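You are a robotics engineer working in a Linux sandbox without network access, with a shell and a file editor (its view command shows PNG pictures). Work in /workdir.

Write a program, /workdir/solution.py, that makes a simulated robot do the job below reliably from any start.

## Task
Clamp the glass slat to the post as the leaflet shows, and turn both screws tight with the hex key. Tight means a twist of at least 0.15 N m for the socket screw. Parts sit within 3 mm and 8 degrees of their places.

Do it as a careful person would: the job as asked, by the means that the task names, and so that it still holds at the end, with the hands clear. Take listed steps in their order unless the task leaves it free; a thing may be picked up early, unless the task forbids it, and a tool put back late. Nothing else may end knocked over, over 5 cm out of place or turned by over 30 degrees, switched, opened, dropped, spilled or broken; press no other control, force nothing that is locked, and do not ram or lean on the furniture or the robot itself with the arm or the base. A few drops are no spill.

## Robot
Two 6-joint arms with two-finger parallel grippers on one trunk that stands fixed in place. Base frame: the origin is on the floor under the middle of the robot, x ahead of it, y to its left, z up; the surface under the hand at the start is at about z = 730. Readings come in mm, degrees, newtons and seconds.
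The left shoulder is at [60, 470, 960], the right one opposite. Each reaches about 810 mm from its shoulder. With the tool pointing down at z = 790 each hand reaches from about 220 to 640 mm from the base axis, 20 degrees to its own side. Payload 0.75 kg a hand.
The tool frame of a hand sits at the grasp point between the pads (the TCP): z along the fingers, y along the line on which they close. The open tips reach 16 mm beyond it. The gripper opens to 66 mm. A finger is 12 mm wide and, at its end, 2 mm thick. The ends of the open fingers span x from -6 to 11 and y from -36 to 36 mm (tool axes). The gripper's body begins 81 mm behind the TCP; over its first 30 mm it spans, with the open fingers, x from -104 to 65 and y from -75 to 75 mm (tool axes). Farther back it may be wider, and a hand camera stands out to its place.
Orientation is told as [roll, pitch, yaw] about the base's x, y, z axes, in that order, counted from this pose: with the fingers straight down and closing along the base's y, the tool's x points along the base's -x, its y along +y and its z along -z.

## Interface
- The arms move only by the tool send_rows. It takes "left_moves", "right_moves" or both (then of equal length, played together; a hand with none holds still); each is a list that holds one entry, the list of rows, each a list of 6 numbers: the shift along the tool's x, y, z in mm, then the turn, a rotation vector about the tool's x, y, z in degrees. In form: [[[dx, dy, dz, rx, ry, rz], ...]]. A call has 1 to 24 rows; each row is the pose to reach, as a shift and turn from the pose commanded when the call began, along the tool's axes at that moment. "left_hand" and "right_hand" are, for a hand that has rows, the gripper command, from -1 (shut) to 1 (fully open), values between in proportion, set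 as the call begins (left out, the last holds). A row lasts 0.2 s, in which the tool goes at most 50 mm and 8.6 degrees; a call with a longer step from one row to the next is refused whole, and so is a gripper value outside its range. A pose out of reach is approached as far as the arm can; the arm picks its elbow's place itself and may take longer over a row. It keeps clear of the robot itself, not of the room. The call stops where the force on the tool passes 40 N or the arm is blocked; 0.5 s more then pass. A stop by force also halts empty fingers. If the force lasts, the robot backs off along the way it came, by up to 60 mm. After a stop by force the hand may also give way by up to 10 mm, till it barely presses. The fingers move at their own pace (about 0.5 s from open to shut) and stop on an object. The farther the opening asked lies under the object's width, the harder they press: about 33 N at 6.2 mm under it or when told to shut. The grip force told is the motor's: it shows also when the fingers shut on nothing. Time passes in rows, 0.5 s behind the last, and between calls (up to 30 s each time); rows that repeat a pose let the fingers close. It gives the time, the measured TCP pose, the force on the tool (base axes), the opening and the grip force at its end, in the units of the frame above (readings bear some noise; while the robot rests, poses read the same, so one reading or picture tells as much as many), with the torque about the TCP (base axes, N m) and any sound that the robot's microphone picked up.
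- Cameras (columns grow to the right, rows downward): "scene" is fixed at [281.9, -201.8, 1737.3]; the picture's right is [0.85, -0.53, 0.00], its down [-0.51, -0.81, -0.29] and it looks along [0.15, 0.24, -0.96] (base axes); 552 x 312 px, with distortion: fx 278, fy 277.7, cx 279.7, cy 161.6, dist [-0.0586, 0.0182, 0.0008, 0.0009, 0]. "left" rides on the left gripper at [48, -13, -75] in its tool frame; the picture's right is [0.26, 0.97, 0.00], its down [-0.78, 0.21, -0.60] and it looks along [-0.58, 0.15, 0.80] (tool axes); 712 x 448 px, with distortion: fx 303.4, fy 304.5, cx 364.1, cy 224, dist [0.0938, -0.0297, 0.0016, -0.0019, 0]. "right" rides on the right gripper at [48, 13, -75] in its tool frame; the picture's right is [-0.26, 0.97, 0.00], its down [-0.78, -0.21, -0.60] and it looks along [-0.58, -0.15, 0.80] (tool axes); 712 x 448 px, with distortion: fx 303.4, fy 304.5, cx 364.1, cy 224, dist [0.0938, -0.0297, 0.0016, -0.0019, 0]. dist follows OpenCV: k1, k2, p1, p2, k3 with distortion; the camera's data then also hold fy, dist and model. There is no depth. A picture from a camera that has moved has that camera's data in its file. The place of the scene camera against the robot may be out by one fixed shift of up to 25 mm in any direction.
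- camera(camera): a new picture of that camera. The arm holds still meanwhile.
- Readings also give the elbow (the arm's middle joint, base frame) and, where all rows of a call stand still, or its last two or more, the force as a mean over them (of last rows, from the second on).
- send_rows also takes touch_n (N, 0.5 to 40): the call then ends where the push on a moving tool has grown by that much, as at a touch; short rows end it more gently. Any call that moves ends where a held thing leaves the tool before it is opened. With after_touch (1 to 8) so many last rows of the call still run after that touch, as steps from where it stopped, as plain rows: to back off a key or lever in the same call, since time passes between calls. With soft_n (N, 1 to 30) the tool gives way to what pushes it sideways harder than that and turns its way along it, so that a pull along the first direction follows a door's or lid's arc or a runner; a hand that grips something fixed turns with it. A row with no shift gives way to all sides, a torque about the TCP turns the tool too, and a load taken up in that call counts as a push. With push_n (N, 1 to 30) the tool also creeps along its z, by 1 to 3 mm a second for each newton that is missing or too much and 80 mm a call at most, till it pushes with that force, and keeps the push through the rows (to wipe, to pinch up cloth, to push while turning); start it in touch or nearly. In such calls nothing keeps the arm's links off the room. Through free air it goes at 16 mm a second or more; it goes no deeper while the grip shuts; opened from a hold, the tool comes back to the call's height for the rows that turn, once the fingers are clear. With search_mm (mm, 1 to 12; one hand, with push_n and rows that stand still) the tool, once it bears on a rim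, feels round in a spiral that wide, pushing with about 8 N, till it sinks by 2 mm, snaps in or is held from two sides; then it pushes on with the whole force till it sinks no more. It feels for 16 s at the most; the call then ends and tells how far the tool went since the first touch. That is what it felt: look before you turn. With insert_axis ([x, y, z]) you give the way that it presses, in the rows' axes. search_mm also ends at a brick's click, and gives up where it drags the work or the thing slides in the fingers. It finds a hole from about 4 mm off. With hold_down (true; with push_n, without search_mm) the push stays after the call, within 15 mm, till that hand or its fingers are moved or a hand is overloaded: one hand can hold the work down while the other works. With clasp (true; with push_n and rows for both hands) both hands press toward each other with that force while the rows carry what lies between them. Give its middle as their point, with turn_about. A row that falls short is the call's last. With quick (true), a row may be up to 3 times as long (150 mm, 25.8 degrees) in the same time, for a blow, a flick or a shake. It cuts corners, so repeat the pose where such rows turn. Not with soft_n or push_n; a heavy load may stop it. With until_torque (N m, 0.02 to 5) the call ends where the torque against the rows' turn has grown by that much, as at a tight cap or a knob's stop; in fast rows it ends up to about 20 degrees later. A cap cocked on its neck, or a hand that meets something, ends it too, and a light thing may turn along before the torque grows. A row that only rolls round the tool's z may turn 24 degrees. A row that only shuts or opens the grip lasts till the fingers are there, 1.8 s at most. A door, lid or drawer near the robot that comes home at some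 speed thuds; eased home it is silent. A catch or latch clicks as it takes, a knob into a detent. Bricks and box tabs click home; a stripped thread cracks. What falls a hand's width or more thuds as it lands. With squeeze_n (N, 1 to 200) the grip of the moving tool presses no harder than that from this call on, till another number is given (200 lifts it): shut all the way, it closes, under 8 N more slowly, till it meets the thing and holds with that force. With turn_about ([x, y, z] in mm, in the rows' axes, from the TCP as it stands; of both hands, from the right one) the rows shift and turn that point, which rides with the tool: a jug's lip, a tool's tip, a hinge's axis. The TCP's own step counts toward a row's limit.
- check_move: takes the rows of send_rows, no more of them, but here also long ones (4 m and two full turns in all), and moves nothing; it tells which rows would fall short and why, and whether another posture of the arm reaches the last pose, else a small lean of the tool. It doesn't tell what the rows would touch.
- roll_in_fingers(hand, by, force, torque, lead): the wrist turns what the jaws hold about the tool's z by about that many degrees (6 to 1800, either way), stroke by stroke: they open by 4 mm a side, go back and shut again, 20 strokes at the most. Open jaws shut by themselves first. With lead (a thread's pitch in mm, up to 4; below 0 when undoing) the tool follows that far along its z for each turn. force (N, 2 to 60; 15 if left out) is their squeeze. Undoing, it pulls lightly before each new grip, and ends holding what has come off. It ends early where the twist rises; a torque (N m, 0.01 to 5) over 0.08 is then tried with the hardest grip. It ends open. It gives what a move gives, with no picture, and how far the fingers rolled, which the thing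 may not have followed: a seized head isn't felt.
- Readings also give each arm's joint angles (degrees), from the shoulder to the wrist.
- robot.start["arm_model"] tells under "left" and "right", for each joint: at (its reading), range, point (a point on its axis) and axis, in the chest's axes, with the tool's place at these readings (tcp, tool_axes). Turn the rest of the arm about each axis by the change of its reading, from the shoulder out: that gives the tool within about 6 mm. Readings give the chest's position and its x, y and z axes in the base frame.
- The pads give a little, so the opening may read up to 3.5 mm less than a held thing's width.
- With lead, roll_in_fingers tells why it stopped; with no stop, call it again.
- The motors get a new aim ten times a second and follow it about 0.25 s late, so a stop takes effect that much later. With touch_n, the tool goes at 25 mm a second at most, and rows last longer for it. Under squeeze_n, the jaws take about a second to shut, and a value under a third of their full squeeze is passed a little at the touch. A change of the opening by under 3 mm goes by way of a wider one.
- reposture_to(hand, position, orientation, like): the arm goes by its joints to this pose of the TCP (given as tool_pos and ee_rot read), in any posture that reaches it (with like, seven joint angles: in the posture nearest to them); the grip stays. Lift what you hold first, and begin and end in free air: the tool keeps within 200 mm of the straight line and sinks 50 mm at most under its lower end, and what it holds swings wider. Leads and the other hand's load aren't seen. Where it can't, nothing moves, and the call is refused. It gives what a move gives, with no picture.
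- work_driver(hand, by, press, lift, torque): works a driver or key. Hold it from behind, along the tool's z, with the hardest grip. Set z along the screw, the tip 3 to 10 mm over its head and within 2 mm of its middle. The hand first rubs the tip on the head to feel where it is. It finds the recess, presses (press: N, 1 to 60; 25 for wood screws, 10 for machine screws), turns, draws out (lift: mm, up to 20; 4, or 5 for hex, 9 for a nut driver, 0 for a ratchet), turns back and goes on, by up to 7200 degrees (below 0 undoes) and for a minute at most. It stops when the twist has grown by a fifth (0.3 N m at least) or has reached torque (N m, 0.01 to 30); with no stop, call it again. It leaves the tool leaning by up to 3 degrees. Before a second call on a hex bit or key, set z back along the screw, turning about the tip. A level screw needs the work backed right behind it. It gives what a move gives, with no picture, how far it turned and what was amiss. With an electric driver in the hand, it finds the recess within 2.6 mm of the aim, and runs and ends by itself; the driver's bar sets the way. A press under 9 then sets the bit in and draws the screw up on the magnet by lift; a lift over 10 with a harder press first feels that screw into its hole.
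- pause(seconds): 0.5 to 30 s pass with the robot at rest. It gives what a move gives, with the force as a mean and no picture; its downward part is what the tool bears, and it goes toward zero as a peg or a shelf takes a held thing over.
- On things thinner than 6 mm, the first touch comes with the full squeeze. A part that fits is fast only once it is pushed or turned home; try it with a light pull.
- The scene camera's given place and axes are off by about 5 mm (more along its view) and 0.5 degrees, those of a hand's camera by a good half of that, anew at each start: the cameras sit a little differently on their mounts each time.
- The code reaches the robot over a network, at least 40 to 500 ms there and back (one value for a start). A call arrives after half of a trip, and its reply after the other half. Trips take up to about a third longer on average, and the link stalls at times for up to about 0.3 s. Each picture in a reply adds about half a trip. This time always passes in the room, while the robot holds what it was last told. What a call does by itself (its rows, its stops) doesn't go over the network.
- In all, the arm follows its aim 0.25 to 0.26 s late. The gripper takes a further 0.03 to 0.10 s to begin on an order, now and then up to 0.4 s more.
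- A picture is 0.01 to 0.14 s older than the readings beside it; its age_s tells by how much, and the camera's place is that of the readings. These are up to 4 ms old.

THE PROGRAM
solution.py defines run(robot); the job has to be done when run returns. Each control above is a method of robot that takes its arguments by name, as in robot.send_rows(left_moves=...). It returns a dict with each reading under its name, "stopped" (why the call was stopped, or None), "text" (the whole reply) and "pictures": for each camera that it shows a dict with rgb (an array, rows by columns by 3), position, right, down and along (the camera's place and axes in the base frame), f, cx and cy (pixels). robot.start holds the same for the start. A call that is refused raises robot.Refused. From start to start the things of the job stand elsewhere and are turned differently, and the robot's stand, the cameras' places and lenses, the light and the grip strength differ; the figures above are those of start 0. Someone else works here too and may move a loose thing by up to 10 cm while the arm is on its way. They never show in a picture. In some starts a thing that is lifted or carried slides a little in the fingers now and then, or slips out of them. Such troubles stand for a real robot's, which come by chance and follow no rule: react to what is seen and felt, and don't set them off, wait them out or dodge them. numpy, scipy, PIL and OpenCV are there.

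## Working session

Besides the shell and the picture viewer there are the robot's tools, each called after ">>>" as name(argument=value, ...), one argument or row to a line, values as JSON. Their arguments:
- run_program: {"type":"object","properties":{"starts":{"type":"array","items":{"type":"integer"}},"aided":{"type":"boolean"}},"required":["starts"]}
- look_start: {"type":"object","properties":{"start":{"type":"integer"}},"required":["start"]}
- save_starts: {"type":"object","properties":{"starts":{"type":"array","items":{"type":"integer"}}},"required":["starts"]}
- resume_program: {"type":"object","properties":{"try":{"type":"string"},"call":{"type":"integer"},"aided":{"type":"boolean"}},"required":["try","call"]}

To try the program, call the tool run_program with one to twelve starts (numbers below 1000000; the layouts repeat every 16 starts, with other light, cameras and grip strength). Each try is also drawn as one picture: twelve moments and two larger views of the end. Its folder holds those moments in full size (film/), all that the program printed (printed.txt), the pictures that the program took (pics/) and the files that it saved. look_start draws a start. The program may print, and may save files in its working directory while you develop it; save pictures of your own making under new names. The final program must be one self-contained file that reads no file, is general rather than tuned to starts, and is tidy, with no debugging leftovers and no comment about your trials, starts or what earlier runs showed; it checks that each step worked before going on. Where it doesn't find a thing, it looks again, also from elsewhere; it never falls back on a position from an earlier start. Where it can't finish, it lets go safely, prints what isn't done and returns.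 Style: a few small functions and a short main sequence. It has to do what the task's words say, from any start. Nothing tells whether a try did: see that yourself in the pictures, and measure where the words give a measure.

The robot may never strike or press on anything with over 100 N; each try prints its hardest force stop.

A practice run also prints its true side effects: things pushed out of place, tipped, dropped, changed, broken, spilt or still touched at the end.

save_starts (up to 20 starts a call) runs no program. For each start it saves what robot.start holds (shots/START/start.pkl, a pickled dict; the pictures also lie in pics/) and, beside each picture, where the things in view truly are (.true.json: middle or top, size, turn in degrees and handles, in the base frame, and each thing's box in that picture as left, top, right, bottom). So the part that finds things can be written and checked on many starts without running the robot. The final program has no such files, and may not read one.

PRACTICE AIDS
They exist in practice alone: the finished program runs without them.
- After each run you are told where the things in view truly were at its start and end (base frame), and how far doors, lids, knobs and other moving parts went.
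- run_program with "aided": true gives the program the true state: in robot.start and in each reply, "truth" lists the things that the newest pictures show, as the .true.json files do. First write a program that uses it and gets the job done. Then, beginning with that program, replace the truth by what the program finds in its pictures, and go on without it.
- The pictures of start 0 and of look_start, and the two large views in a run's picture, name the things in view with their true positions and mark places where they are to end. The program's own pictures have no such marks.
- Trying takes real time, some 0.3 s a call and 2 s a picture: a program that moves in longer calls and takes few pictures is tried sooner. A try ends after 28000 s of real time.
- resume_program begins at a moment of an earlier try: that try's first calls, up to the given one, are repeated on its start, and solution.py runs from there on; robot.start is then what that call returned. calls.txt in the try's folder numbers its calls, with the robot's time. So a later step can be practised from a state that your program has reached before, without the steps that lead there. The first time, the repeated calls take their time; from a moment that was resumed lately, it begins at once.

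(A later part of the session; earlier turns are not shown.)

>>> run_program(
  starts=[80,81,87,88,89,90,91,92,93,94,95,96],
  aided=true,
)

```text
start 80: the program ran to its end; ended at 1274 s after 755 calls; force stops 0; side effects: none; picture: runs/055_start80/film.png
truly, at the start (base frame, mm): clamp post middle [352.0, 10.0, 762.0], turned -90.0 degrees; glass slat middle [408.0, 225.0, 758.0], turned 0.0 degrees; safety pin middle [373.0, -194.0, 754.0], turned 137.0 degrees; rubber pad middle [338.0, 325.0, 753.0], turned -90.0 degrees; clamp cover middle [495.0, 373.0, 751.0], turned 139.0 degrees; safety pin middle [298.0, -214.0, 754.0], turned 16.0 degrees; rubber pad middle [408.0, 325.0, 753.0], turned -90.0 degrees; clamp cover middle [406.0, 393.0, 751.0], turned -45.0 degrees; socket screw middle [420.0, -183.0, 759.0], turned -8.0 degrees; hex key middle [523.0, -240.0, 796.0], turned -90.0 degrees; cream job board middle [463.0, 10.0, 758.0], turned -90.0 degrees; clamping jig middle [533.0, 10.0, 759.0], turned -90.0 degrees
truly, at the end (base frame, mm): clamp post middle [548.0, 10.0, 780.0], turned -90.0 degrees; glass slat middle [499.0, 9.0, 780.0], turned -90.0 degrees; clamp cover middle [526.0, -54.0, 790.0], turned -85.0 degrees; clamp cover middle [527.0, 71.0, 790.0], turned -90.0 degrees; socket screw middle [544.0, 72.0, 791.0], turned 156.0 degrees; socket screw middle [544.0, -52.0, 791.0], turned 56.0 degrees; hex key middle [524.0, -243.0, 796.0], turned -90.0 degrees; cloth middle [552.0, -561.0, 741.0]
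A screw is tight at 0.30 N m.
A screw is tight at 0.31 N m.

start 81: the program ran to its end; ended at 1391 s after 813 calls; force stops 0; side effects: none; picture: runs/055_start81/film.png
truly, at the start (base frame, mm): clamp post middle [352.0, -40.0, 762.0], turned -90.0 degrees; glass slat middle [408.0, 175.0, 758.0], turned 0.0 degrees; rubber pad middle [338.0, 275.0, 753.0], turned -90.0 degrees; clamp cover middle [504.0, 357.0, 751.0], turned 106.0 degrees; safety pin middle [404.0, -254.0, 754.0], turned 76.0 degrees; rubber pad middle [408.0, 275.0, 753.0], turned -90.0 degrees; clamp cover middle [615.0, 308.0, 751.0], turned 69.0 degrees; socket screw middle [423.0, -225.0, 759.0], turned -92.0 degrees; socket screw middle [313.0, -332.0, 759.0], turned -79.0 degrees; hex key middle [523.0, -290.0, 796.0], turned -90.0 degrees; cream job board middle [463.0, -40.0, 758.0], turned -90.0 degrees; clamping jig middle [533.0, -40.0, 759.0], turned -90.0 degrees
truly, at the end (base frame, mm): clamp post middle [551.0, -38.0, 780.0], turned -91.0 degrees; glass slat middle [502.0, -38.0, 780.0], turned -91.0 degrees; clamp cover middle [532.0, 23.0, 790.0], turned -90.0 degrees; clamp cover middle [529.0, -100.0, 790.0], turned -85.0 degrees; socket screw middle [546.0, -100.0, 791.0], turned -63.0 degrees; hex key middle [512.0, -285.0, 796.0], turned -92.0 degrees; cloth middle [552.0, -611.0, 741.0]
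A screw is tight at 0.31 N m.
A screw is tight at 0.30 N m.

start 87: the program ran to its end; ended at 1812 s after 999 calls; force stops 0; side effects: none; picture: runs/055_start87/film.png
truly, at the start (base frame, mm): clamp post middle [352.0, -40.0, 762.0], turned -90.0 degrees; glass slat middle [408.0, 175.0, 758.0], turned 0.0 degrees; safety pin middle [385.0, -275.0, 754.0], turned 104.0 degrees; rubber pad middle [338.0, 275.0, 753.0], turned -90.0 degrees; clamp cover middle [632.0, 197.0, 751.0], turned 116.0 degrees; rubber pad middle [408.0, 275.0, 753.0], turned -90.0 degrees; clamp cover middle [396.0, 358.0, 751.0], turned -168.0 degrees; socket screw middle [431.0, -271.0, 759.0], turned 95.0 degrees; hex key middle [523.0, -290.0, 796.0], turned -90.0 degrees; cream job board middle [463.0, -40.0, 758.0], turned -90.0 degrees; clamping jig middle [533.0, -40.0, 759.0], turned -90.0 degrees
truly, at the end (base frame, mm): clamp post middle [548.0, -40.0, 780.0], turned -90.0 degrees; glass slat middle [499.0, -40.0, 780.0], turned -90.0 degrees; clamp cover middle [528.0, -100.0, 790.0], turned -91.0 degrees; clamp cover middle [527.0, 22.0, 790.0], turned -85.0 degrees; hex key middle [526.0, -287.0, 796.0], turned -91.0 degrees; cloth middle [552.0, -611.0, 741.0]
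Setback with the pad: test drop of pad.
Setback with the pad: no grip serves to fit the pad.
Setback with the key: the key has shifted in the fingers.
A screw is tight at 0.35 N m.
A screw is tight at 0.35 N m.

start 88: the program ran to its end; ended at 1321 s after 786 calls; force stops 0; side effects: none; picture: runs/055_start88/film.png
truly, at the start (base frame, mm): clamp post middle [402.0, 10.0, 762.0], turned -90.0 degrees; glass slat middle [458.0, 225.0, 758.0], turned 0.0 degrees; safety pin middle [519.0, -203.0, 754.0], turned 146.0 degrees; rubber pad middle [388.0, 325.0, 753.0], turned -90.0 degrees; clamp cover middle [658.0, 323.0, 751.0], turned 136.0 degrees; rubber pad middle [458.0, 325.0, 753.0], turned -90.0 degrees; clamp cover middle [663.0, 229.0, 751.0], turned 54.0 degrees; socket screw middle [322.0, -277.0, 759.0], turned 16.0 degrees; socket screw middle [471.0, -346.0, 759.0], turned -20.0 degrees; hex key middle [573.0, -240.0, 796.0], turned -90.0 degrees; cream job board middle [513.0, 10.0, 758.0], turned -90.0 degrees; clamping jig middle [583.0, 10.0, 759.0], turned -90.0 degrees
truly, at the end (base frame, mm): clamp post middle [600.0, 10.0, 780.0], turned -90.0 degrees; glass slat middle [551.0, 11.0, 780.0], turned -90.0 degrees; clamp cover middle [580.0, 71.0, 790.0], turned -90.0 degrees; clamp cover middle [578.0, -52.0, 790.0], turned -86.0 degrees; socket screw middle [596.0, 72.0, 791.0], turned 93.0 degrees; socket screw middle [596.0, -52.0, 791.0], turned 24.0 degrees; hex key middle [571.0, -242.0, 796.0], turned -89.0 degrees; cloth middle [602.0, -561.0, 741.0]
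Setback with the pad: test drop of pad.
A screw is tight at 0.30 N m.
A screw is tight at 0.30 N m.

start 89: the program ran to its end; ended at 1830 s after 873 calls; force stops 0; side effects: none; picture: runs/055_start89/film.png
truly, at the start (base frame, mm): clamp post middle [417.0, -74.0, 762.0], turned 83.0 degrees; glass slat middle [458.0, 175.0, 758.0], turned 0.0 degrees; safety pin middle [478.0, -217.0, 754.0], turned -13.0 degrees; rubber pad middle [388.0, 275.0, 753.0], turned -90.0 degrees; clamp cover middle [600.0, 342.0, 751.0], turned -112.0 degrees; rubber pad middle [458.0, 275.0, 753.0], turned -90.0 degrees; clamp cover middle [730.0, 238.0, 746.0], turned 62.0 degrees; socket screw middle [426.0, -228.0, 759.0], turned 36.0 degrees; socket screw middle [451.0, -377.0, 759.0], turned 17.0 degrees; cream job board middle [513.0, -40.0, 758.0], turned -90.0 degrees; hex key middle [573.0, -290.0, 796.0], turned -90.0 degrees; clamping jig middle [583.0, -40.0, 759.0], turned -90.0 degrees
truly, at the end (base frame, mm): clamp post middle [598.0, -38.0, 780.0], turned -90.0 degrees; glass slat middle [550.0, -37.0, 780.0], turned -91.0 degrees; clamp cover middle [577.0, -100.0, 790.0], turned -86.0 degrees; clamp cover middle [578.0, 23.0, 790.0], turned -90.0 degrees; hex key middle [574.0, -290.0, 796.0], turned -89.0 degrees; cloth middle [602.0, -611.0, 741.0]
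Setback with the cover: test drop of cover.
Setback with the cover: no grip serves to fit the cover.
A screw is tight at 0.31 N m.
A screw is tight at 0.39 N m.

start 90: the program ran to its end; ended at 1511 s after 814 calls; force stops 0; side effects: none; picture: runs/055_start90/film.png
truly, at the start (base frame, mm): clamp post middle [352.0, -40.0, 762.0], turned -90.0 degrees; glass slat middle [408.0, 175.0, 758.0], turned 0.0 degrees; safety pin middle [376.0, -267.0, 754.0], turned 46.0 degrees; rubber pad middle [338.0, 275.0, 753.0], turned -90.0 degrees; clamp cover middle [532.0, 372.0, 751.0], turned 39.0 degrees; safety pin middle [462.0, -207.0, 754.0], turned 1.0 degrees; rubber pad middle [408.0, 275.0, 753.0], turned -90.0 degrees; clamp cover middle [582.0, 215.0, 751.0], turned 57.0 degrees; socket screw middle [300.0, -341.0, 759.0], turned 178.0 degrees; socket screw middle [393.0, -372.0, 759.0], turned 131.0 degrees; hex key middle [523.0, -290.0, 796.0], turned -90.0 degrees; cream job board middle [463.0, -40.0, 758.0], turned -90.0 degrees; clamping jig middle [533.0, -40.0, 759.0], turned -90.0 degrees
truly, at the end (base frame, mm): clamp post middle [549.0, -37.0, 780.0], turned -90.0 degrees; glass slat middle [501.0, -37.0, 780.0], turned -90.0 degrees; clamp cover middle [528.0, 25.0, 790.0], turned -88.0 degrees; clamp cover middle [527.0, -98.0, 790.0], turned -90.0 degrees; socket screw middle [544.0, -99.0, 791.0], turned -173.0 degrees; hex key middle [522.0, -288.0, 796.0], turned -91.0 degrees; cloth middle [552.0, -611.0, 741.0]
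Setback with the cover: test drop of cover.
A screw is tight at 0.47 N m.
A screw is tight at 0.33 N m.

start 91: the program ran to its end; ended at 302 s after 153 calls; force stops 0; side effects: none; picture: runs/055_start91/film.png
truly, at the start (base frame, mm): clamp post middle [402.0, -90.0, 762.0], turned -90.0 degrees; glass slat middle [458.0, 125.0, 758.0], turned 0.0 degrees; safety pin middle [477.0, -117.0, 754.0], turned 166.0 degrees; rubber pad middle [388.0, 225.0, 753.0], turned -90.0 degrees; clamp cover middle [700.0, 221.0, 751.0], turned 120.0 degrees; safety pin middle [470.0, -454.0, 754.0], turned 10.0 degrees; rubber pad middle [458.0, 225.0, 753.0], turned -90.0 degrees; clamp cover middle [661.0, 106.0, 751.0], turned -169.0 degrees; socket screw middle [348.0, -302.0, 759.0], turned 12.0 degrees; socket screw middle [490.0, -326.0, 759.0], turned 137.0 degrees; cream job board middle [513.0, -90.0, 758.0], turned -90.0 degrees; hex key middle [573.0, -340.0, 796.0], turned -90.0 degrees; clamping jig middle [583.0, -90.0, 759.0], turned -90.0 degrees
truly, at the end (base frame, mm): clamp post middle [402.0, -90.0, 762.0], turned -90.0 degrees; glass slat middle [458.0, 125.0, 758.0], turned 0.0 degrees; rubber pad middle [388.0, 225.0, 753.0], turned -90.0 degrees; clamp cover middle [700.0, 221.0, 751.0], turned 120.0 degrees; safety pin middle [470.0, -454.0, 754.0], turned 10.0 degrees; rubber pad middle [458.0, 225.0, 753.0], turned -90.0 degrees; clamp cover middle [661.0, 106.0, 751.0], turned -169.0 degrees; socket screw middle [348.0, -302.0, 759.0], turned 12.0 degrees; socket screw middle [490.0, -326.0, 759.0], turned 137.0 degrees; hex key middle [573.0, -340.0, 796.0], turned -91.0 degrees; leaflet middle [846.0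, -67.0, 863.0], turned -93.0 degrees; clamping jig middle [583.0, -90.0, 759.0], turned -90.0 degrees; cream job board middle [513.0, -90.0, 758.0], turned -90.0 degrees; cloth middle [602.0, -661.0, 741.0]

start 92: the program ran to its end; ended at 1457 s after 855 calls; force stops 1, the hardest at 40 N; side effects: none; picture: runs/055_start92/film.png
truly, at the start (base frame, mm): clamp post middle [413.0, -38.0, 762.0], turned 86.0 degrees; glass slat middle [458.0, 125.0, 758.0], turned 0.0 degrees; safety pin middle [333.0, -111.0, 754.0], turned -5.0 degrees; rubber pad middle [388.0, 225.0, 753.0], turned -90.0 degrees; clamp cover middle [716.0, 206.0, 749.0], turned 80.0 degrees; safety pin middle [397.0, -442.0, 754.0], turned 96.0 degrees; rubber pad middle [458.0, 225.0, 753.0], turned -90.0 degrees; clamp cover middle [685.0, 304.0, 751.0], turned 63.0 degrees; socket screw middle [467.0, -417.0, 759.0], turned 28.0 degrees; socket screw middle [364.0, -306.0, 759.0], turned -176.0 degrees; hex key middle [573.0, -340.0, 796.0], turned -90.0 degrees; cream job board middle [513.0, -90.0, 758.0], turned -90.0 degrees; clamping jig middle [583.0, -90.0, 759.0], turned -90.0 degrees
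truly, at the end (base frame, mm): clamp post middle [600.0, -90.0, 780.0], turned -90.0 degrees; glass slat middle [551.0, -90.0, 780.0], turned -90.0 degrees; clamp cover middle [579.0, -29.0, 790.0], turned -90.0 degrees; clamp cover middle [578.0, -152.0, 790.0], turned -89.0 degrees; socket screw middle [596.0, -28.0, 791.0], turned -79.0 degrees; hex key middle [571.0, -341.0, 796.0], turned -91.0 degrees; cloth middle [602.0, -661.0, 741.0]
Setback with the cover: no grip serves to fit the cover.
A screw is tight at 0.34 N m.
A screw is tight at 0.35 N m.

start 93: the program ran to its end; ended at 1633 s after 845 calls; force stops 0; side effects: none; picture: runs/055_start93/film.png
truly, at the start (base frame, mm): clamp post middle [402.0, -40.0, 762.0], turned -90.0 degrees; glass slat middle [458.0, 175.0, 758.0], turned 0.0 degrees; safety pin middle [443.0, -310.0, 754.0], turned -169.0 degrees; rubber pad middle [388.0, 275.0, 753.0], turned -90.0 degrees; clamp cover middle [676.0, 247.0, 751.0], turned 161.0 degrees; safety pin middle [434.0, -340.0, 754.0], turned -13.0 degrees; rubber pad middle [458.0, 275.0, 753.0], turned -90.0 degrees; clamp cover middle [691.0, 349.0, 751.0], turned 81.0 degrees; socket screw middle [490.0, -364.0, 759.0], turned 52.0 degrees; socket screw middle [388.0, -401.0, 759.0], turned 139.0 degrees; hex key middle [573.0, -290.0, 796.0], turned -90.0 degrees; cream job board middle [513.0, -40.0, 758.0], turned -90.0 degrees; clamping jig middle [583.0, -40.0, 759.0], turned -90.0 degrees
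truly, at the end (base frame, mm): clamp post middle [599.0, -38.0, 780.0], turned -90.0 degrees; glass slat middle [550.0, -38.0, 780.0], turned -90.0 degrees; clamp cover middle [578.0, -100.0, 790.0], turned -89.0 degrees; clamp cover middle [578.0, 23.0, 790.0], turned -85.0 degrees; socket screw middle [595.0, 24.0, 791.0], turned 92.0 degrees; hex key middle [574.0, -285.0, 796.0], turned -90.0 degrees; cloth middle [602.0, -611.0, 741.0]
A screw is tight at 0.34 N m.
A screw is tight at 0.31 N m.

start 94: the program ran to its end; ended at 1461 s after 822 calls; force stops 0; side effects: none; picture: runs/055_start94/film.png
truly, at the start (base frame, mm): clamp post middle [402.0, 10.0, 762.0], turned -90.0 degrees; glass slat middle [458.0, 225.0, 758.0], turned 0.0 degrees; safety pin middle [323.0, -87.0, 754.0], turned 62.0 degrees; rubber pad middle [388.0, 325.0, 753.0], turned -90.0 degrees; clamp cover middle [655.0, 256.0, 751.0], turned 12.0 degrees; rubber pad middle [458.0, 325.0, 753.0], turned -90.0 degrees; clamp cover middle [647.0, 350.0, 751.0], turned 57.0 degrees; socket screw middle [409.0, -256.0, 759.0], turned -143.0 degrees; socket screw middle [331.0, -370.0, 759.0], turned -113.0 degrees; hex key middle [573.0, -240.0, 796.0], turned -90.0 degrees; cream job board middle [513.0, 10.0, 758.0], turned -90.0 degrees; clamping jig middle [583.0, 10.0, 759.0], turned -90.0 degrees
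truly, at the end (base frame, mm): clamp post middle [597.0, 13.0, 780.0], turned -90.0 degrees; glass slat middle [548.0, 13.0, 780.0], turned -90.0 degrees; clamp cover middle [576.0, -48.0, 790.0], turned -88.0 degrees; clamp cover middle [576.0, 74.0, 790.0], turned -90.0 degrees; socket screw middle [593.0, -49.0, 791.0], turned -120.0 degrees; socket screw middle [593.0, 75.0, 791.0], turned -93.0 degrees; hex key middle [572.0, -236.0, 796.0], turned -91.0 degrees; cloth middle [602.0, -561.0, 741.0]
A screw is tight at 0.30 N m.
A screw is tight at 0.30 N m.

start 95: the program ran to its end; ended at 1998 s after 1120 calls; force stops 3, the hardest at 40 N; side effects: none; picture: runs/055_start95/film.png
truly, at the start (base frame, mm): clamp post middle [349.0, -167.0, 762.0], turned 94.0 degrees; glass slat middle [408.0, 75.0, 758.0], turned 0.0 degrees; safety pin middle [291.0, -388.0, 754.0], turned -174.0 degrees; rubber pad middle [338.0, 175.0, 753.0], turned -90.0 degrees; clamp cover middle [567.0, 84.0, 751.0], turned 115.0 degrees; safety pin middle [405.0, -488.0, 754.0], turned 79.0 degrees; rubber pad middle [408.0, 175.0, 753.0], turned -90.0 degrees; clamp cover middle [595.0, 240.0, 751.0], turned 158.0 degrees; socket screw middle [455.0, -323.0, 759.0], turned -162.0 degrees; socket screw middle [391.0, -432.0, 759.0], turned 100.0 degrees; hex key middle [523.0, -390.0, 796.0], turned -90.0 degrees; cream job board middle [463.0, -140.0, 758.0], turned -90.0 degrees; clamping jig middle [533.0, -140.0, 759.0], turned -90.0 degrees
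truly, at the end (base frame, mm): clamp post middle [548.0, -131.0, 780.0], turned -91.0 degrees; glass slat middle [500.0, -129.0, 780.0], turned -90.0 degrees; clamp cover middle [527.0, -192.0, 790.0], turned -90.0 degrees; clamp cover middle [528.0, -69.0, 790.0], turned -92.0 degrees; hex key middle [518.0, -378.0, 796.0], turned -91.0 degrees; clamping jig middle [532.0, -132.0, 759.0], turned -91.0 degrees; cream job board middle [461.0, -129.0, 758.0], turned -91.0 degrees; cloth middle [552.0, -711.0, 741.0]; leaflet middle [802.0, -192.0, 863.0], turned -96.0 degrees
Setback with the post: stopped in row 13 (left hand): the held thing left the tool; the commanded pose is now the measured one.
Setback with the pad: stopped in row 11 (left hand): the held thing left the tool; the commanded pose is now the measured one.
Setback with the pad: stopped in row 2 (left hand): the force on the tool passed its limit at 40 N (the readings are from after the stop); the commanded pose is now the measured one.
Setback with the pad: stopped in row 1 (left hand): the force on the tool passed its limit at 40 N (the readings are from after the stop); the commanded pose is now the measured one.
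Setback with the pad: stopped in row 3 (left hand): the force on the tool passed its limit at 40 N (the readings are from after the stop); the commanded pose is now the measured one.
Setback with the pad: no grip serves to fit the pad.
Setback with the key: the key has shifted in the fingers.
A screw is tight at 0.34 N m.
A screw is tight at 0.55 N m.

start 96: the program ran to its end; ended at 1415 s after 771 calls; force stops 0; side effects: none; picture: runs/055_start96/film.png
truly, at the start (base frame, mm): clamp post middle [352.0, 10.0, 762.0], turned -90.0 degrees; glass slat middle [408.0, 225.0, 758.0], turned 0.0 degrees; safety pin middle [373.0, -194.0, 754.0], turned 137.0 degrees; rubber pad middle [338.0, 325.0, 753.0], turned -90.0 degrees; clamp cover middle [495.0, 373.0, 751.0], turned 139.0 degrees; safety pin middle [298.0, -214.0, 754.0], turned 16.0 degrees; rubber pad middle [408.0, 325.0, 753.0], turned -90.0 degrees; clamp cover middle [406.0, 393.0, 751.0], turned -45.0 degrees; socket screw middle [412.0, -358.0, 759.0], turned 58.0 degrees; socket screw middle [420.0, -183.0, 759.0], turned -8.0 degrees; hex key middle [523.0, -240.0, 796.0], turned -90.0 degrees; cream job board middle [463.0, 10.0, 758.0], turned -90.0 degrees; clamping jig middle [533.0, 10.0, 759.0], turned -90.0 degrees
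truly, at the end (base frame, mm): clamp post middle [549.0, 13.0, 780.0], turned -90.0 degrees; glass slat middle [500.0, 12.0, 780.0], turned -90.0 degrees; clamp cover middle [528.0, -49.0, 790.0], turned -85.0 degrees; clamp cover middle [527.0, 76.0, 790.0], turned -87.0 degrees; socket screw middle [545.0, 75.0, 791.0], turned 151.0 degrees; socket screw middle [545.0, -49.0, 791.0], turned 46.0 degrees; cloth middle [552.0, -561.0, 741.0]; hex key middle [527.0, -240.0, 796.0], turned -89.0 degrees
A screw is tight at 0.33 N m.
A screw is tight at 0.32 N m.
```

```bash
cd /workdir; grep -n "MISHAP\|CRASH\|find\|close" runs/055_start91/dbg.txt | cut -c1-200 | head -60; cat runs/055_start91/printed.txt | tail -10; ls runs/055_start91 | head -80
```

```text
25:[30] find key's stand 0 0.59 [ 569.  -347.1  742. ]
26:[32]   close 0.47 [ 568.36 -347.18  741.98] 89 0 0.48 0.59
27:[34] find key 0 0.69 [ 569.18 -347.18  741.98]
28:[36]   close 0.69 [ 568.7  -346.47  742.  ] 178 0 0.6 0.7
29:[38] find rack 0 0.76 [ 384.53 -364.02  742.01]
30:[40]   close 0.74 [ 383.81 -363.68  742.01] -1 0 0.73 0.77
31:[42] find post 0 0.66 [433.  -94.1 742. ]
32:[44]   close 0.63 [431.6  -93.9  742.02] -1 0 0.63 0.67
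33:[46] find pin 0 0.83 [ 467.08 -460.78  742.  ]
34:[48]   close 0.73 [ 463.75 -458.72  742.  ] 0 0 0.73 0.85
35:[50] find pin 0 0.0 None
36:[52] find pin 1 0.0 None
37:[54] find pin 2 0.53 [ 475.32 -121.92  742.  ]
38:[56] find pin 3 0.0 None
39:[58] find pin 4 0.0 None
40:[60] find pin 5 0.26 [ 476.25 -121.75  742.  ]
41:[62] find pin 6 0.09 [ 642.95 -356.06  742.  ]
42:[64] find pin 7 0.72 [ 474.98 -123.06  742.  ]
43:[66]   close 0.51 [ 476.66 -122.26  742.  ] 0 0 0.56 0.8
44:[68] find pin 8 0.0 None
45:[70] find pin 9 0.46 [ 477.56 -121.06  742.  ]
46:[72] find pin 10 0.0 None
47:[74] find pin 11 0.0 None
48:[76] find pin 12 0.51 [ 475.21 -122.75  742.  ]
49:[78] find pin 13 0.01 [ 645.55 -306.93  742.  ]
50:[80] find pin 0 0.04 [ 487.11 -451.55  746.  ]
51:[82] find pin 1 0.05 [ 442.72 -460.35  746.  ]
52:[84] find pin 2 0.59 [ 484.28 -119.29  746.  ]
53:[86]   close 0.69 [ 476.38 -122.45  742.  ] 0 0 0.67 0.63
54:[88] find pin 3 0.07 [ 487.24 -452.81  746.  ]
55:[90] find pin 4 0.02 [ 471.46 -448.98  764.  ]
56:[92] find pin 5 0.35 [ 487.99 -121.03  746.  ]
57:[94] find pin 6 0.05 [ 461.37 -459.18  760.  ]
58:[96] find pin 7 0.81 [ 485.91 -105.59  746.  ]
59:[98]   close 0.45 [ 486.   -105.56  746.  ] 59 90 0.2 0.76
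60:[100] find pin 8 0.04 [ 459.96 -458.24  746.  ]
61:[102] find pin 9 0.53 [ 478.17 -120.52  742.  ]
62:[104] find pin 10 0.03 [ 485.58 -453.69  746.  ]
63:[106] find pin 11 0.05 [ 449.86 -461.38  764.  ]
64:[108] find pin 12 0.56 [ 474.87 -123.05  742.  ]
65:[110]   close 0.62 [ 477.09 -122.75  742.  ] 0 0 0.63 0.61
66:[112] find pin 13 0.09 [ 633.15 -312.91  746.  ]
67:[114] find pin 14 0.22 [ 485.81 -125.22  745.6 ]
68:[116] find pin 15 0.21 [ 492.8 -114.4  746. ]
69:[119] find pin 16 0.0 None
70:[122] find pin 17 0.08 [ 436.1 -448.5  746. ]
71:[125] find pin 18 0.0 None
72:[128] find pin 19 0.0 None
73:[130] find pin 20 0.19 [ 544.4  -328.81  764.  ]
74:[133] find pin 21 0.0 None
75:[136] find pin 22 0.08 [ 626.81 -253.69  746.  ]
76:[139] find pin 23 0.0 None
77:[142] find pin 24 0.0 None
78:[144] find pin 25 0.0 None
79:[147] find pin 26 0.0 None
80:[150] find pin 27 0.0 None
81:[153] find pin 28 0.0 None
82:[153] CRASH steps.py 45, in go i_job.py 17, in survey f_things.py 298, in find d_arm.Trouble: the pin is not to be found
calls.txt
dbg.txt
film
film.png
log.pk
pics
printed.txt
solution.py
v0030.jpg
v0032.jpg
v0034.jpg
v0036.jpg
v0038.jpg
v0040.jpg
v0042.jpg
v0044.jpg
v0046.jpg
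v0048.jpg
v0050.jpg
v0052.jpg
v0054.jpg
v0056.jpg
v0058.jpg
v0060.jpg
v0062.jpg
v0064.jpg
v0066.jpg
v0068.jpg
v0070.jpg
v0072.jpg
v0074.jpg
v0076.jpg
v0078.jpg
v0080.jpg
v0082.jpg
v0084.jpg
v0086.jpg
v0088.jpg
v0090.jpg
v0092.jpg
v0094.jpg
v0096.jpg
v0098.jpg
v0100.jpg
v0102.jpg
v0104.jpg
v0106.jpg
v0108.jpg
v0110.jpg
v0112.jpg
v0114.jpg
v0116.jpg
v0119.jpg
v0122.jpg
v0125.jpg
v0128.jpg
v0130.jpg
v0133.jpg
v0136.jpg
v0139.jpg
v0142.jpg
v0144.jpg
v0147.jpg
v0150.jpg
v0153.jpg
```

```bash
cd /workdir; cat src/f_things.py
```

```text
from e_bench import *

# ---------------------------------------------------------------- the things on the bench, and finding them


class Thing:
    """haunts: where to look first, from the jig. grips: (point for the fingertips, hand's yaw, width), in the thing's
    frame. period: the turn after which it looks the same (0: round). level: its height over the board as laid out.
    sure: the share of its edges that proves it. weight: in N."""

    def __init__(self, name, shape, colour, haunts=(), grips=(), period=360, level=0.0, sure=0.55, weight=0.0, rest=pose()):
        self.name, self.shape, self.colour, self.haunts, self.grips = name, shape, colour, haunts, grips
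        self.period, self.level, self.sure, self.weight, self.rest = period, level, sure, weight, rest
        self.place = self.origin = None
        self.misses = 0                                     # how often a grip on it has failed
        self.rocks = {KEY: 0.07, COVER: 4}.get(shape, 1)    # how well the hand's camera tells its tilt in the hand
        self.rise = 2.5 if shape in (PAD, COVER) else 0.12  # the same for its height

    @property
    def middle(self):
        return carry(self.place, self.shape.middle)

    @property
    def fallen(self):
        return bool(tilt_of(self.place) > 60)

    @property
    def slack(self):
        """How much wider than the thing the fingers come down."""
        return 11 if self.fallen else 18

    def turned(self, T):
        """The poses in which the thing is just as it is at T; one that has fallen may be stood up in any turn."""
        if tilt_of(T) > 60:
            return [T, T @ pose((0, 0, 25), turn(X, 180))][:1 + (self.shape is PIN)]
        return [T @ flat(0, 0, 0, yaw) for yaw in range(0, 360, 15 if self.fallen else self.period or 15)]

    def rests(self, spot, step, way="upright"):
        """The poses in which it can rest that way (upright, lying or leaning) with its middle over the spot."""
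        rests = [LYING[self.shape][0] if way == "lying" else self.rest]
        if way == "leaning":
            rests = [pose(0 * Z, turn(X, tilt) @ turn(Z, side)) for tilt in (22, 44) for side in range(0, self.period, 45)]
            rests = [moved(T, -carry(T, self.shape.points).min(0) * Z) for T in rests]
        yaws = range(0, self.period or 1 if way == "upright" else 360, step)
        return [flat(*spot, yaw) @ moved(T, -carry(T, self.shape.middle) * (1, 1, 0)) for T in rests for yaw in yaws]

    def grasps(self, leans):
        """The tool's poses, in the thing's frame, that take it as it lies now, each with the width of the grip."""
        rest, grips = pose(), self.grips
        if self.fallen:
            rest, grips = LYING[self.shape]
            grips = [grip for x, yaw, width in grips for grip in around((x, 0, 1.2), width, (yaw, yaw + 180))]
        return [(inv(rest) @ hand_at(point + (0, 0, 4.5 * abs(np.sin(np.radians(lean)))), yaw, lean), width)
                for point, yaw, width in grips for lean in leans]

    def doubt(self, shift, askew=False):
        """The spread of its pose, where it lies and is known to within shift."""
        rise, tilt = (4, 8) if askew else (self.rise, 0.05)
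        return spread(shift, shift, rise, tilt, tilt, min(6, 100 * shift / self.shape.radius))


ACROSS = (90, 270)
POST_SEAT = flat(45, 0, 18)                                 # in the jig's frame


def around(point, width, yaws=(0, 180)):
    return [(np.array(point, float), yaw, width) for yaw in yaws]


class Bench:
    def __init__(self, robot):
        self.robot, self.arms = robot, [Arm(robot, "left"), Arm(robot, "right")]
        self.left, self.right = self.arms
        self.left.other, self.right.other = self.right, self.left
        self.gauge = self.key_turn = None
        self.home = self.board = None                       # the jig's pose at the start, and the same riding on the board
        right = [(-170, -190), (-170, -330), (-170, -40), (-110, -260), (-230, -260), (-190, -110), (-60, -350)]
        left = [(70, 270), (50, 380), (-110, 380), (110, 330), (-40, 300), (120, 220), (-190, 390)]
        self.jig = Thing("jig", JIG, is_reddish, [(0, 0)], sure=0.5)
        self.rack = Thing("rack", RACK, is_wood, [(-196, -266)],
                          [grip for y in range(-50, 51, 25) for grip in around((0, y, 2.5), 28, ACROSS)], 180)
        self.ridges = [Thing("ridge", RIDGE, is_wood, [(x, 315)], around((0, 0, 0), 36) + around((0, 0, 0), 8, ACROSS), 180)
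                       for x in (-67, 21)]
        self.rests = Thing("rests", RESTS, is_wood, [(0, 0)])
        self.stand = Thing("key's stand", STAND, is_wood, [(-10, -250)], period=90, sure=0.45)
        self.key = Thing("key", KEY, is_yellow, [(-10, -250)], around((0, -TIP[0], 87), 18, [90]), 180, sure=0.45, weight=0.5)
        self.post = Thing("post", POST, is_grey, [(-165, -10), (-165, -70), (-165, 50)], around((0, 0, 14), 40, ACROSS), weight=8)
        self.glass = Thing("glass", GLASS, is_green, [(-125, 215)],
                           around((0, 0, -1), 58, ACROSS) + around((0, 0, 1.5), 58, ACROSS), 360, 12, 0.5, 2.4)
        self.pins = [Thing("pin", PIN, is_yellow, right, around((0, 0, 12), 8, [0]), 0, sure=0.68) for _ in CLAMPS]
        self.screws = [Thing("screw", SCREW, is_dark, right, around((0, 0, 24.5), 13, [0]), 0, sure=0.65) for _ in CLAMPS]
        self.pads = [Thing("pad", PAD, is_dark, [(-160, 315)], around((0, 0, 1.8), 40, [0]) + around((0, 9, 0), 30, ACROSS),
                           180, 8, 0.7) for _ in CLAMPS]
        self.covers = [Thing("cover", COVER, is_grey, left, around((-8, 0, 7), 44) + around((-16.5, 0, 7), 57, ACROSS),
                             sure=0.5, weight=1, rest=pose((0, 0, 1.7), turn(Y, -7.4))) for _ in CLAMPS]
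        self.things = [self.jig, self.rests, self.rack, *self.ridges, self.stand, self.key, self.post, self.glass,
                       *self.pins, *self.screws, *self.pads, *self.covers]

    def besides(self, *things):
        return [other for other in self.things if other.place is not None and other not in things]

    def shift(self, motion, *but):
        """Note that the board has moved so, with all that is on it."""
        for thing in self.besides(*but):
            if self.ground(thing.middle) == BOARD:
                thing.place = motion @ thing.place
        self.board = motion @ self.board

    def ground(self, point):
        """The height of what lies under the point: the board, the table or the floor."""
        (x, y, _), (ahead, aside, _) = (carry(inv(frame), point) for frame in (self.board, self.home))
        return BOARD if -270 < x < 130 and abs(y) < 430 else TABLE if ahead > -270 and aside < 610 else 0

    def buried(self, point, thing, margin=0.0):
        """Whether the point is in the ground or in some other thing, or within margin beside one."""
        inside = any(other.shape.holds(other.place, point, margin) for other in self.besides(thing))
        return inside or point[2] < self.ground(point)

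    def vacant(self, thing, T):
        """Whether the thing could be at T, for all that is known of the others."""
        middle, hosts = carry(T, thing.shape.middle), {KEY: self.stand, STAND: self.key, SCREW: self.rack}
        core = np.vstack([middle, middle + 0.7 * (carry(T, thing.shape.skin) - middle)])
        return not any(other.shape.holds(other.place, core)
                       or other.shape is thing.shape and np.linalg.norm(other.middle - middle) < 12
                       for other in self.besides(thing, hosts.get(thing.shape), self.rests, *self.ridges))

    def screens(self, thing):
        """What may hide the thing."""
        return [(other.shape, other.place) for other in self.besides(thing)]

    def crowd(self, *things):
        """Points on all known things but these."""
        return np.vstack([carry(other.place, other.shape.points) for other in self.besides(*things)])

    # ------------------------------------------------------------ moving clear of things

    def clearance(self, tool, opening, points, load=None, gap=0):
        """How far the hand, and a load (shape, pose in the hand), stay from the points and from the board."""
        x, y, z = carry(inv(tool), points).T
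        back, y = TIP[2] - z, abs(y)
        fingers = (-back, back - 100, -1.2 - 0.36 * back - x, x - 8.5 - 0.2 * back,
                   y - opening / 2 - 2.3 - 0.42 * back, gap / 2 - y)
        body, camera = (96 - back, back - 200, -104 - x, x - 65, y - 75), (68 - back, back - 130, 20 - x, x - 76, y - 38)
        corners = [(-104, 75, -81), (-104, -75, -81), (65, 75, -81), (65, -75, -81), (76, 38, -53), (76, -38, -53)]
        least = min(carry(tool, corners)[:, 2].min() - BOARD, *(np.max(part, 0).min() for part in (fingers, body, camera)))
        if load:
            shape, held = load
            inside = abs(carry(inv(tool @ held), points) - shape.middle) - (shape.high - shape.low) / 2
            least = min(least, inside.max(1).min())
        return least

    def travel(self, arm, goal, opening=None):
        """Go to goal, with the other hand out of the way."""
        if not arm.other.cargo:
            self.park(arm.other)
        self.hop(arm, goal, opening)

    def park(self, arm):
        if np.linalg.norm(arm.miss(parking(arm))[:3]) > 60:
            self.hop(arm, parking(arm))

    def hop(self, arm, goal, opening=None):
        """Go up, across at a height that clears everything, and down to goal."""
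        start, thing, points = arm.tool, arm.cargo, self.crowd(arm.cargo)
        first, last = arm.q, arm.solve(goal)
        hang = carry(start, TIP)[2] - carry(thing.place, thing.shape.points)[:, 2].min() if thing else 0
        for level in np.arange(BOARD + 50 + hang, 1000, 15):
            a, b = (moved(T, (0, 0, max(0, level - carry(T, TIP)[2]))) for T in (start, goal))
            way = [pose(a[:3, 3] + share * (b - a)[:3, 3], arm.place(first + share * (last - first))[:3, :3])
                   for share in np.linspace(0, 1, 20)]
            if min(self.clearance(T, 66, points, thing and (thing.shape, arm.held)) for T in way) > (26 if thing else 18):
                break
        pace = 28 - 2 * arm.load[2] if thing else 45
        if a[2, 3] > start[2, 3] + 3:
            arm.move(a, pace=pace / 2)
        arm.move(b, b, goal, pace=pace, opening=opening)

    # ------------------------------------------------------------ looking

    def behold(self, point, distance, number=0, arms=None):
        """A view of the point from the arm that is nearer; each number gives another side."""
        points = self.crowd()
        for side in np.roll((0, 40, -40, 80, -80), -number):
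            for arm in sorted(arms or self.arms, key=lambda arm: np.linalg.norm(point - arm.shoulder)):
                for back in range(0, 200, 25):
                    stand = vantage(arm, point, distance + back, bearing(arm.shoulder, point) * 0.6 + side, 8)
                    if stand is not None and self.clearance(stand, 66, points) > 20:
                        self.travel(arm, stand, opening=66)
                        return arm.look()
        return None

    def close_up(self, thing, number):
        return self.behold(thing.middle, 150 + thing.shape.radius, number)

    def judge(self, view, thing, guess, doubt, start=None, reaches=(8, 6, 4, 3, 2, 2)):
        """The thing's pose near guess, and how well the view bears it out."""
        T, share = view.fit(thing.shape, guess, doubt, self.screens(thing), reaches, start)
        skin = carry(T, thing.shape.skin)
        skin = view.project(skin[view.open_to(skin, self.screens(thing))])
        skin = skin[view.shows(skin)]
        coloured = len(skin) == 0 or view.sample(np.float32(view.tint(thing.colour)), skin).mean() > 0.3
        return T, share * (1 if coloured else 0.65)

    def locate(self, view, thing, guess, shift):
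        """The same for a thing that lies as at guess but for about shift, tried from many starts."""
        doubt = thing.doubt(shift)
        starts = [moved(guess, offset) for offset in square(1.5 * shift + 1.5, 1.5 + thing.shape.radius / 50 + shift / 3)]
        starts.append(view.sweep(thing.shape, guess, self.screens(thing), 6 * shift))
        ray = unit(carry(guess, thing.shape.middle) - view.camera[:3, 3])
        starts += [moved(starts[-1], depth * ray) for depth in (-9, -4.5, 4.5, 9) if thing.rise > 1]
        fits = [view.fit(thing.shape, guess, doubt, self.screens(thing), (5, 3, 2), start) for start in starts]
        start = max(fits, key=lambda fit: fit[1] - 0.01 * np.sum((fit[0] - guess)[:2, 3] ** 2) / shift ** 2)[0]
        return self.judge(view, thing, guess, doubt, start, (4, 3, 2, 2))

    def guesses(self, view, thing, middle, reach, level, way):
        """A dozen distinct rough poses in which the thing could rest at that level."""
        rests, found = thing.rests((0, 0, level), int(np.clip(500 / thing.shape.radius, 4, 12)), way), []
        if way == "leaning":                                # seen edge on, it would match any pair of lines
            rests = [T for T in rests if T[:3, 2] @ unit(view.camera[:3, 3] - middle) > 0.4]
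        for guess in view.scan(thing.shape, rests, middle, reach, view.tint(thing.colour)):
            skin, foot = carry(guess, thing.shape.skin), np.r_[carry(guess, thing.shape.middle)[:2], level]
            borne = level == BOARD + thing.level > BOARD or self.buried(foot - Z, thing, thing.shape.radius / 3)
            if borne and level >= self.ground(foot) and self.vacant(thing, guess) and all(
                    np.linalg.norm(skin - carry(T, thing.shape.skin), axis=1).max() > 9 for T in found):
                found.append(guess)
            if len(found) == 12:
                break
        return found

    def recognise(self, view, thing, middle, reach, stances, decoys=()):
        """The best pose for the thing that the view offers near middle, and its merit; stances: (level, way)."""
        best, reaches = (None, 0.0), (9, 7, 5, 4, 3, 2, 2)[2 * (thing.shape.radius < 60):]
        if view is None:
            return best
        others = self.screens(thing)
        view = view.without([(SLAB, self.board), *others])
        for level, way in stances:
            uneven = thing.shape is COVER or len(stances) > 1 and (way == "lying" or thing.period > 0)
            for guess in self.guesses(view, thing, middle, reach, level, way):
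                for askew in [False] * (way != "leaning") + [True] * uneven:
                    T, merit = self.judge(view, thing, guess, thing.doubt(6, askew), reaches=reaches)
                    shown = view.open_to(view.edges_of(thing.shape, T)[0], others, 3).sum()
                    shown /= max(1, len(view.edges_of(thing.shape, T, through=True)[0]))
                    merit -= 0.08 * askew + 0.02 * max(0, abs(T[2, 3] - guess[2, 3]) - 4)
                    merit -= 0.1 * sum(np.linalg.norm(carry(T, thing.shape.middle) - decoy) < 15 for decoy in decoys)
                    best = max(best, (T, merit * min(1, shown / 0.6)), key=lambda one: one[1])
        return best

    def weigh_up(self, thing, views, poses):
        """The one of the poses, turned end for end if need be, that the views bear out best; and their merits."""
        poses += [T @ flat(0, 0, 0, 180) for T in poses if thing.shape is GLASS]
        fits = [[self.locate(view, thing, T, 2) for view in views] for T in poses]
        best = max(fits, key=lambda both: both[0][1] + both[1][1])
        return best[0][0], [merit for _, merit in best]

    def search(self, thing, spots, stances):
        """Look for the thing at the spots in turn, and from nearer by where it seems to be; tell whether it is found."""
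        last, decoys = thing.place, []
        for number, spot in enumerate(spots):
            side = sum(np.allclose(spot, earlier) for earlier in spots[:number])
            far = self.behold(spot, 240 + thing.shape.radius * 0.6, side)
            T, merit = self.recognise(far, thing, spot, 150, stances, decoys)
            dbg("find", thing.name, number, merit, None if T is None else T[:3, 3]); far and snap(far, [] if T is None else [(thing.shape, T)])  #DBG
            if merit > thing.sure - 0.12:
                thing.place = T
                decoys.append(thing.middle)
                near = self.close_up(thing, side + 1 + number % 2) or far
                closer, merit = self.recognise(near, thing, thing.middle, 0 if thing.period == 0 else 60, stances)
                thing.place, merits = self.weigh_up(thing, (near, far), [T] + [closer] * int(merit > thing.sure - 0.15))
                dbg("  close", merit, thing.place[:3, 3], round(yaw_of(thing.place)), round(tilt_of(thing.place)), *merits); snap(near, [(thing.shape, thing.place)])  #DBG
                if min(merit, *merits) > thing.sure - 0.15 and np.mean(merits) > thing.sure - 0.02:
                    return True
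                thing.place = last
        return False

    def haunts(self, thing):
        return [carry(self.board, (x, y, 15)) for x, y in thing.haunts] * 2

    def spot(self, thing):
        """Look for the thing where and as it is laid out; tell whether it is there."""
        return self.search(thing, self.haunts(thing), [(BOARD + thing.level, "upright")])

    def find(self, thing):
        """Look for the thing however it lies: where it was last, where it belongs, and then all over the board and beyond."""
        levels = {BOARD + thing.level, TABLE, BOARD, BOARD + 18}
        if thing.place is None:
            near = [carry(self.home, (150, y, 0)) for y in (270, 370) * 2 if thing.shape is COVER]
        elif thing.shape is not GLASS and self.refit(self.close_up(thing, 1), thing, 3, thing.sure - 0.15):
            return
        else:
            levels |= {BOARD + top for top in (28, 38, 42, 58) if self.post.shape.gap(self.post.place, thing.middle[None]) < 40}
            near = [np.r_[thing.middle[:2], BOARD + 15]] * 3
        far = self.haunts(thing) + [carry(self.board, (x, y, 15)) for x in (-190, 0, 170) for y in (0, -170, 170, -340, 340)]
        level = [(height, way) for height in levels for way in ("upright", "lying")[:1 + (thing.shape in LYING)]]
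        leaning = [(BOARD, "leaning"), (BOARD + 18, "leaning")]
        may_lean = thing.origin is not None and thing.shape not in LYING
        if not (self.search(thing, near, level) or self.search(thing, near * may_lean, leaning) or self.search(thing, far, level)):
            raise Trouble(f"the {thing.name} is not to be found")

    def refit(self, view, thing, shift, least=0.37):
        """Update the pose of a thing that should be within about shift of its place; tell whether it is."""
        if view is None:
            return False
        seated = thing is self.post and np.linalg.norm((thing.place - self.jig.place @ POST_SEAT)[:3, 3]) < 7
        if seated:                                          # the jig tells best where it is along its length
            T, merit = self.locate(view, self.jig, self.jig.place, 2)
            if merit > 0.5:
                self.shove(self.jig.place, T)
                shift = 1
        T, merit = self.locate(view, thing, thing.place, shift)
        dbg("refit", thing.name, merit, twist(thing.place, T)[[0, 1, 2, 5]]); snap(view, [(thing.shape, T, self.screens(thing))])  #DBG
        if merit > least:
            if seated:
                self.shove(thing.place, T)
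            thing.place = T
        return merit > least

    def shove(self, before, after):
        """Note that the jig, with all that is on it, has moved as from the one pose to the other."""
        before, after = (flat(*T[:2, 3], 0, yaw_of(T)) for T in (before, after))
        for thing in [thing for thing in self.besides() if JIG.gap(self.jig.place, thing.middle[None]) < 0]:
            thing.place = after @ inv(before) @ thing.place
```

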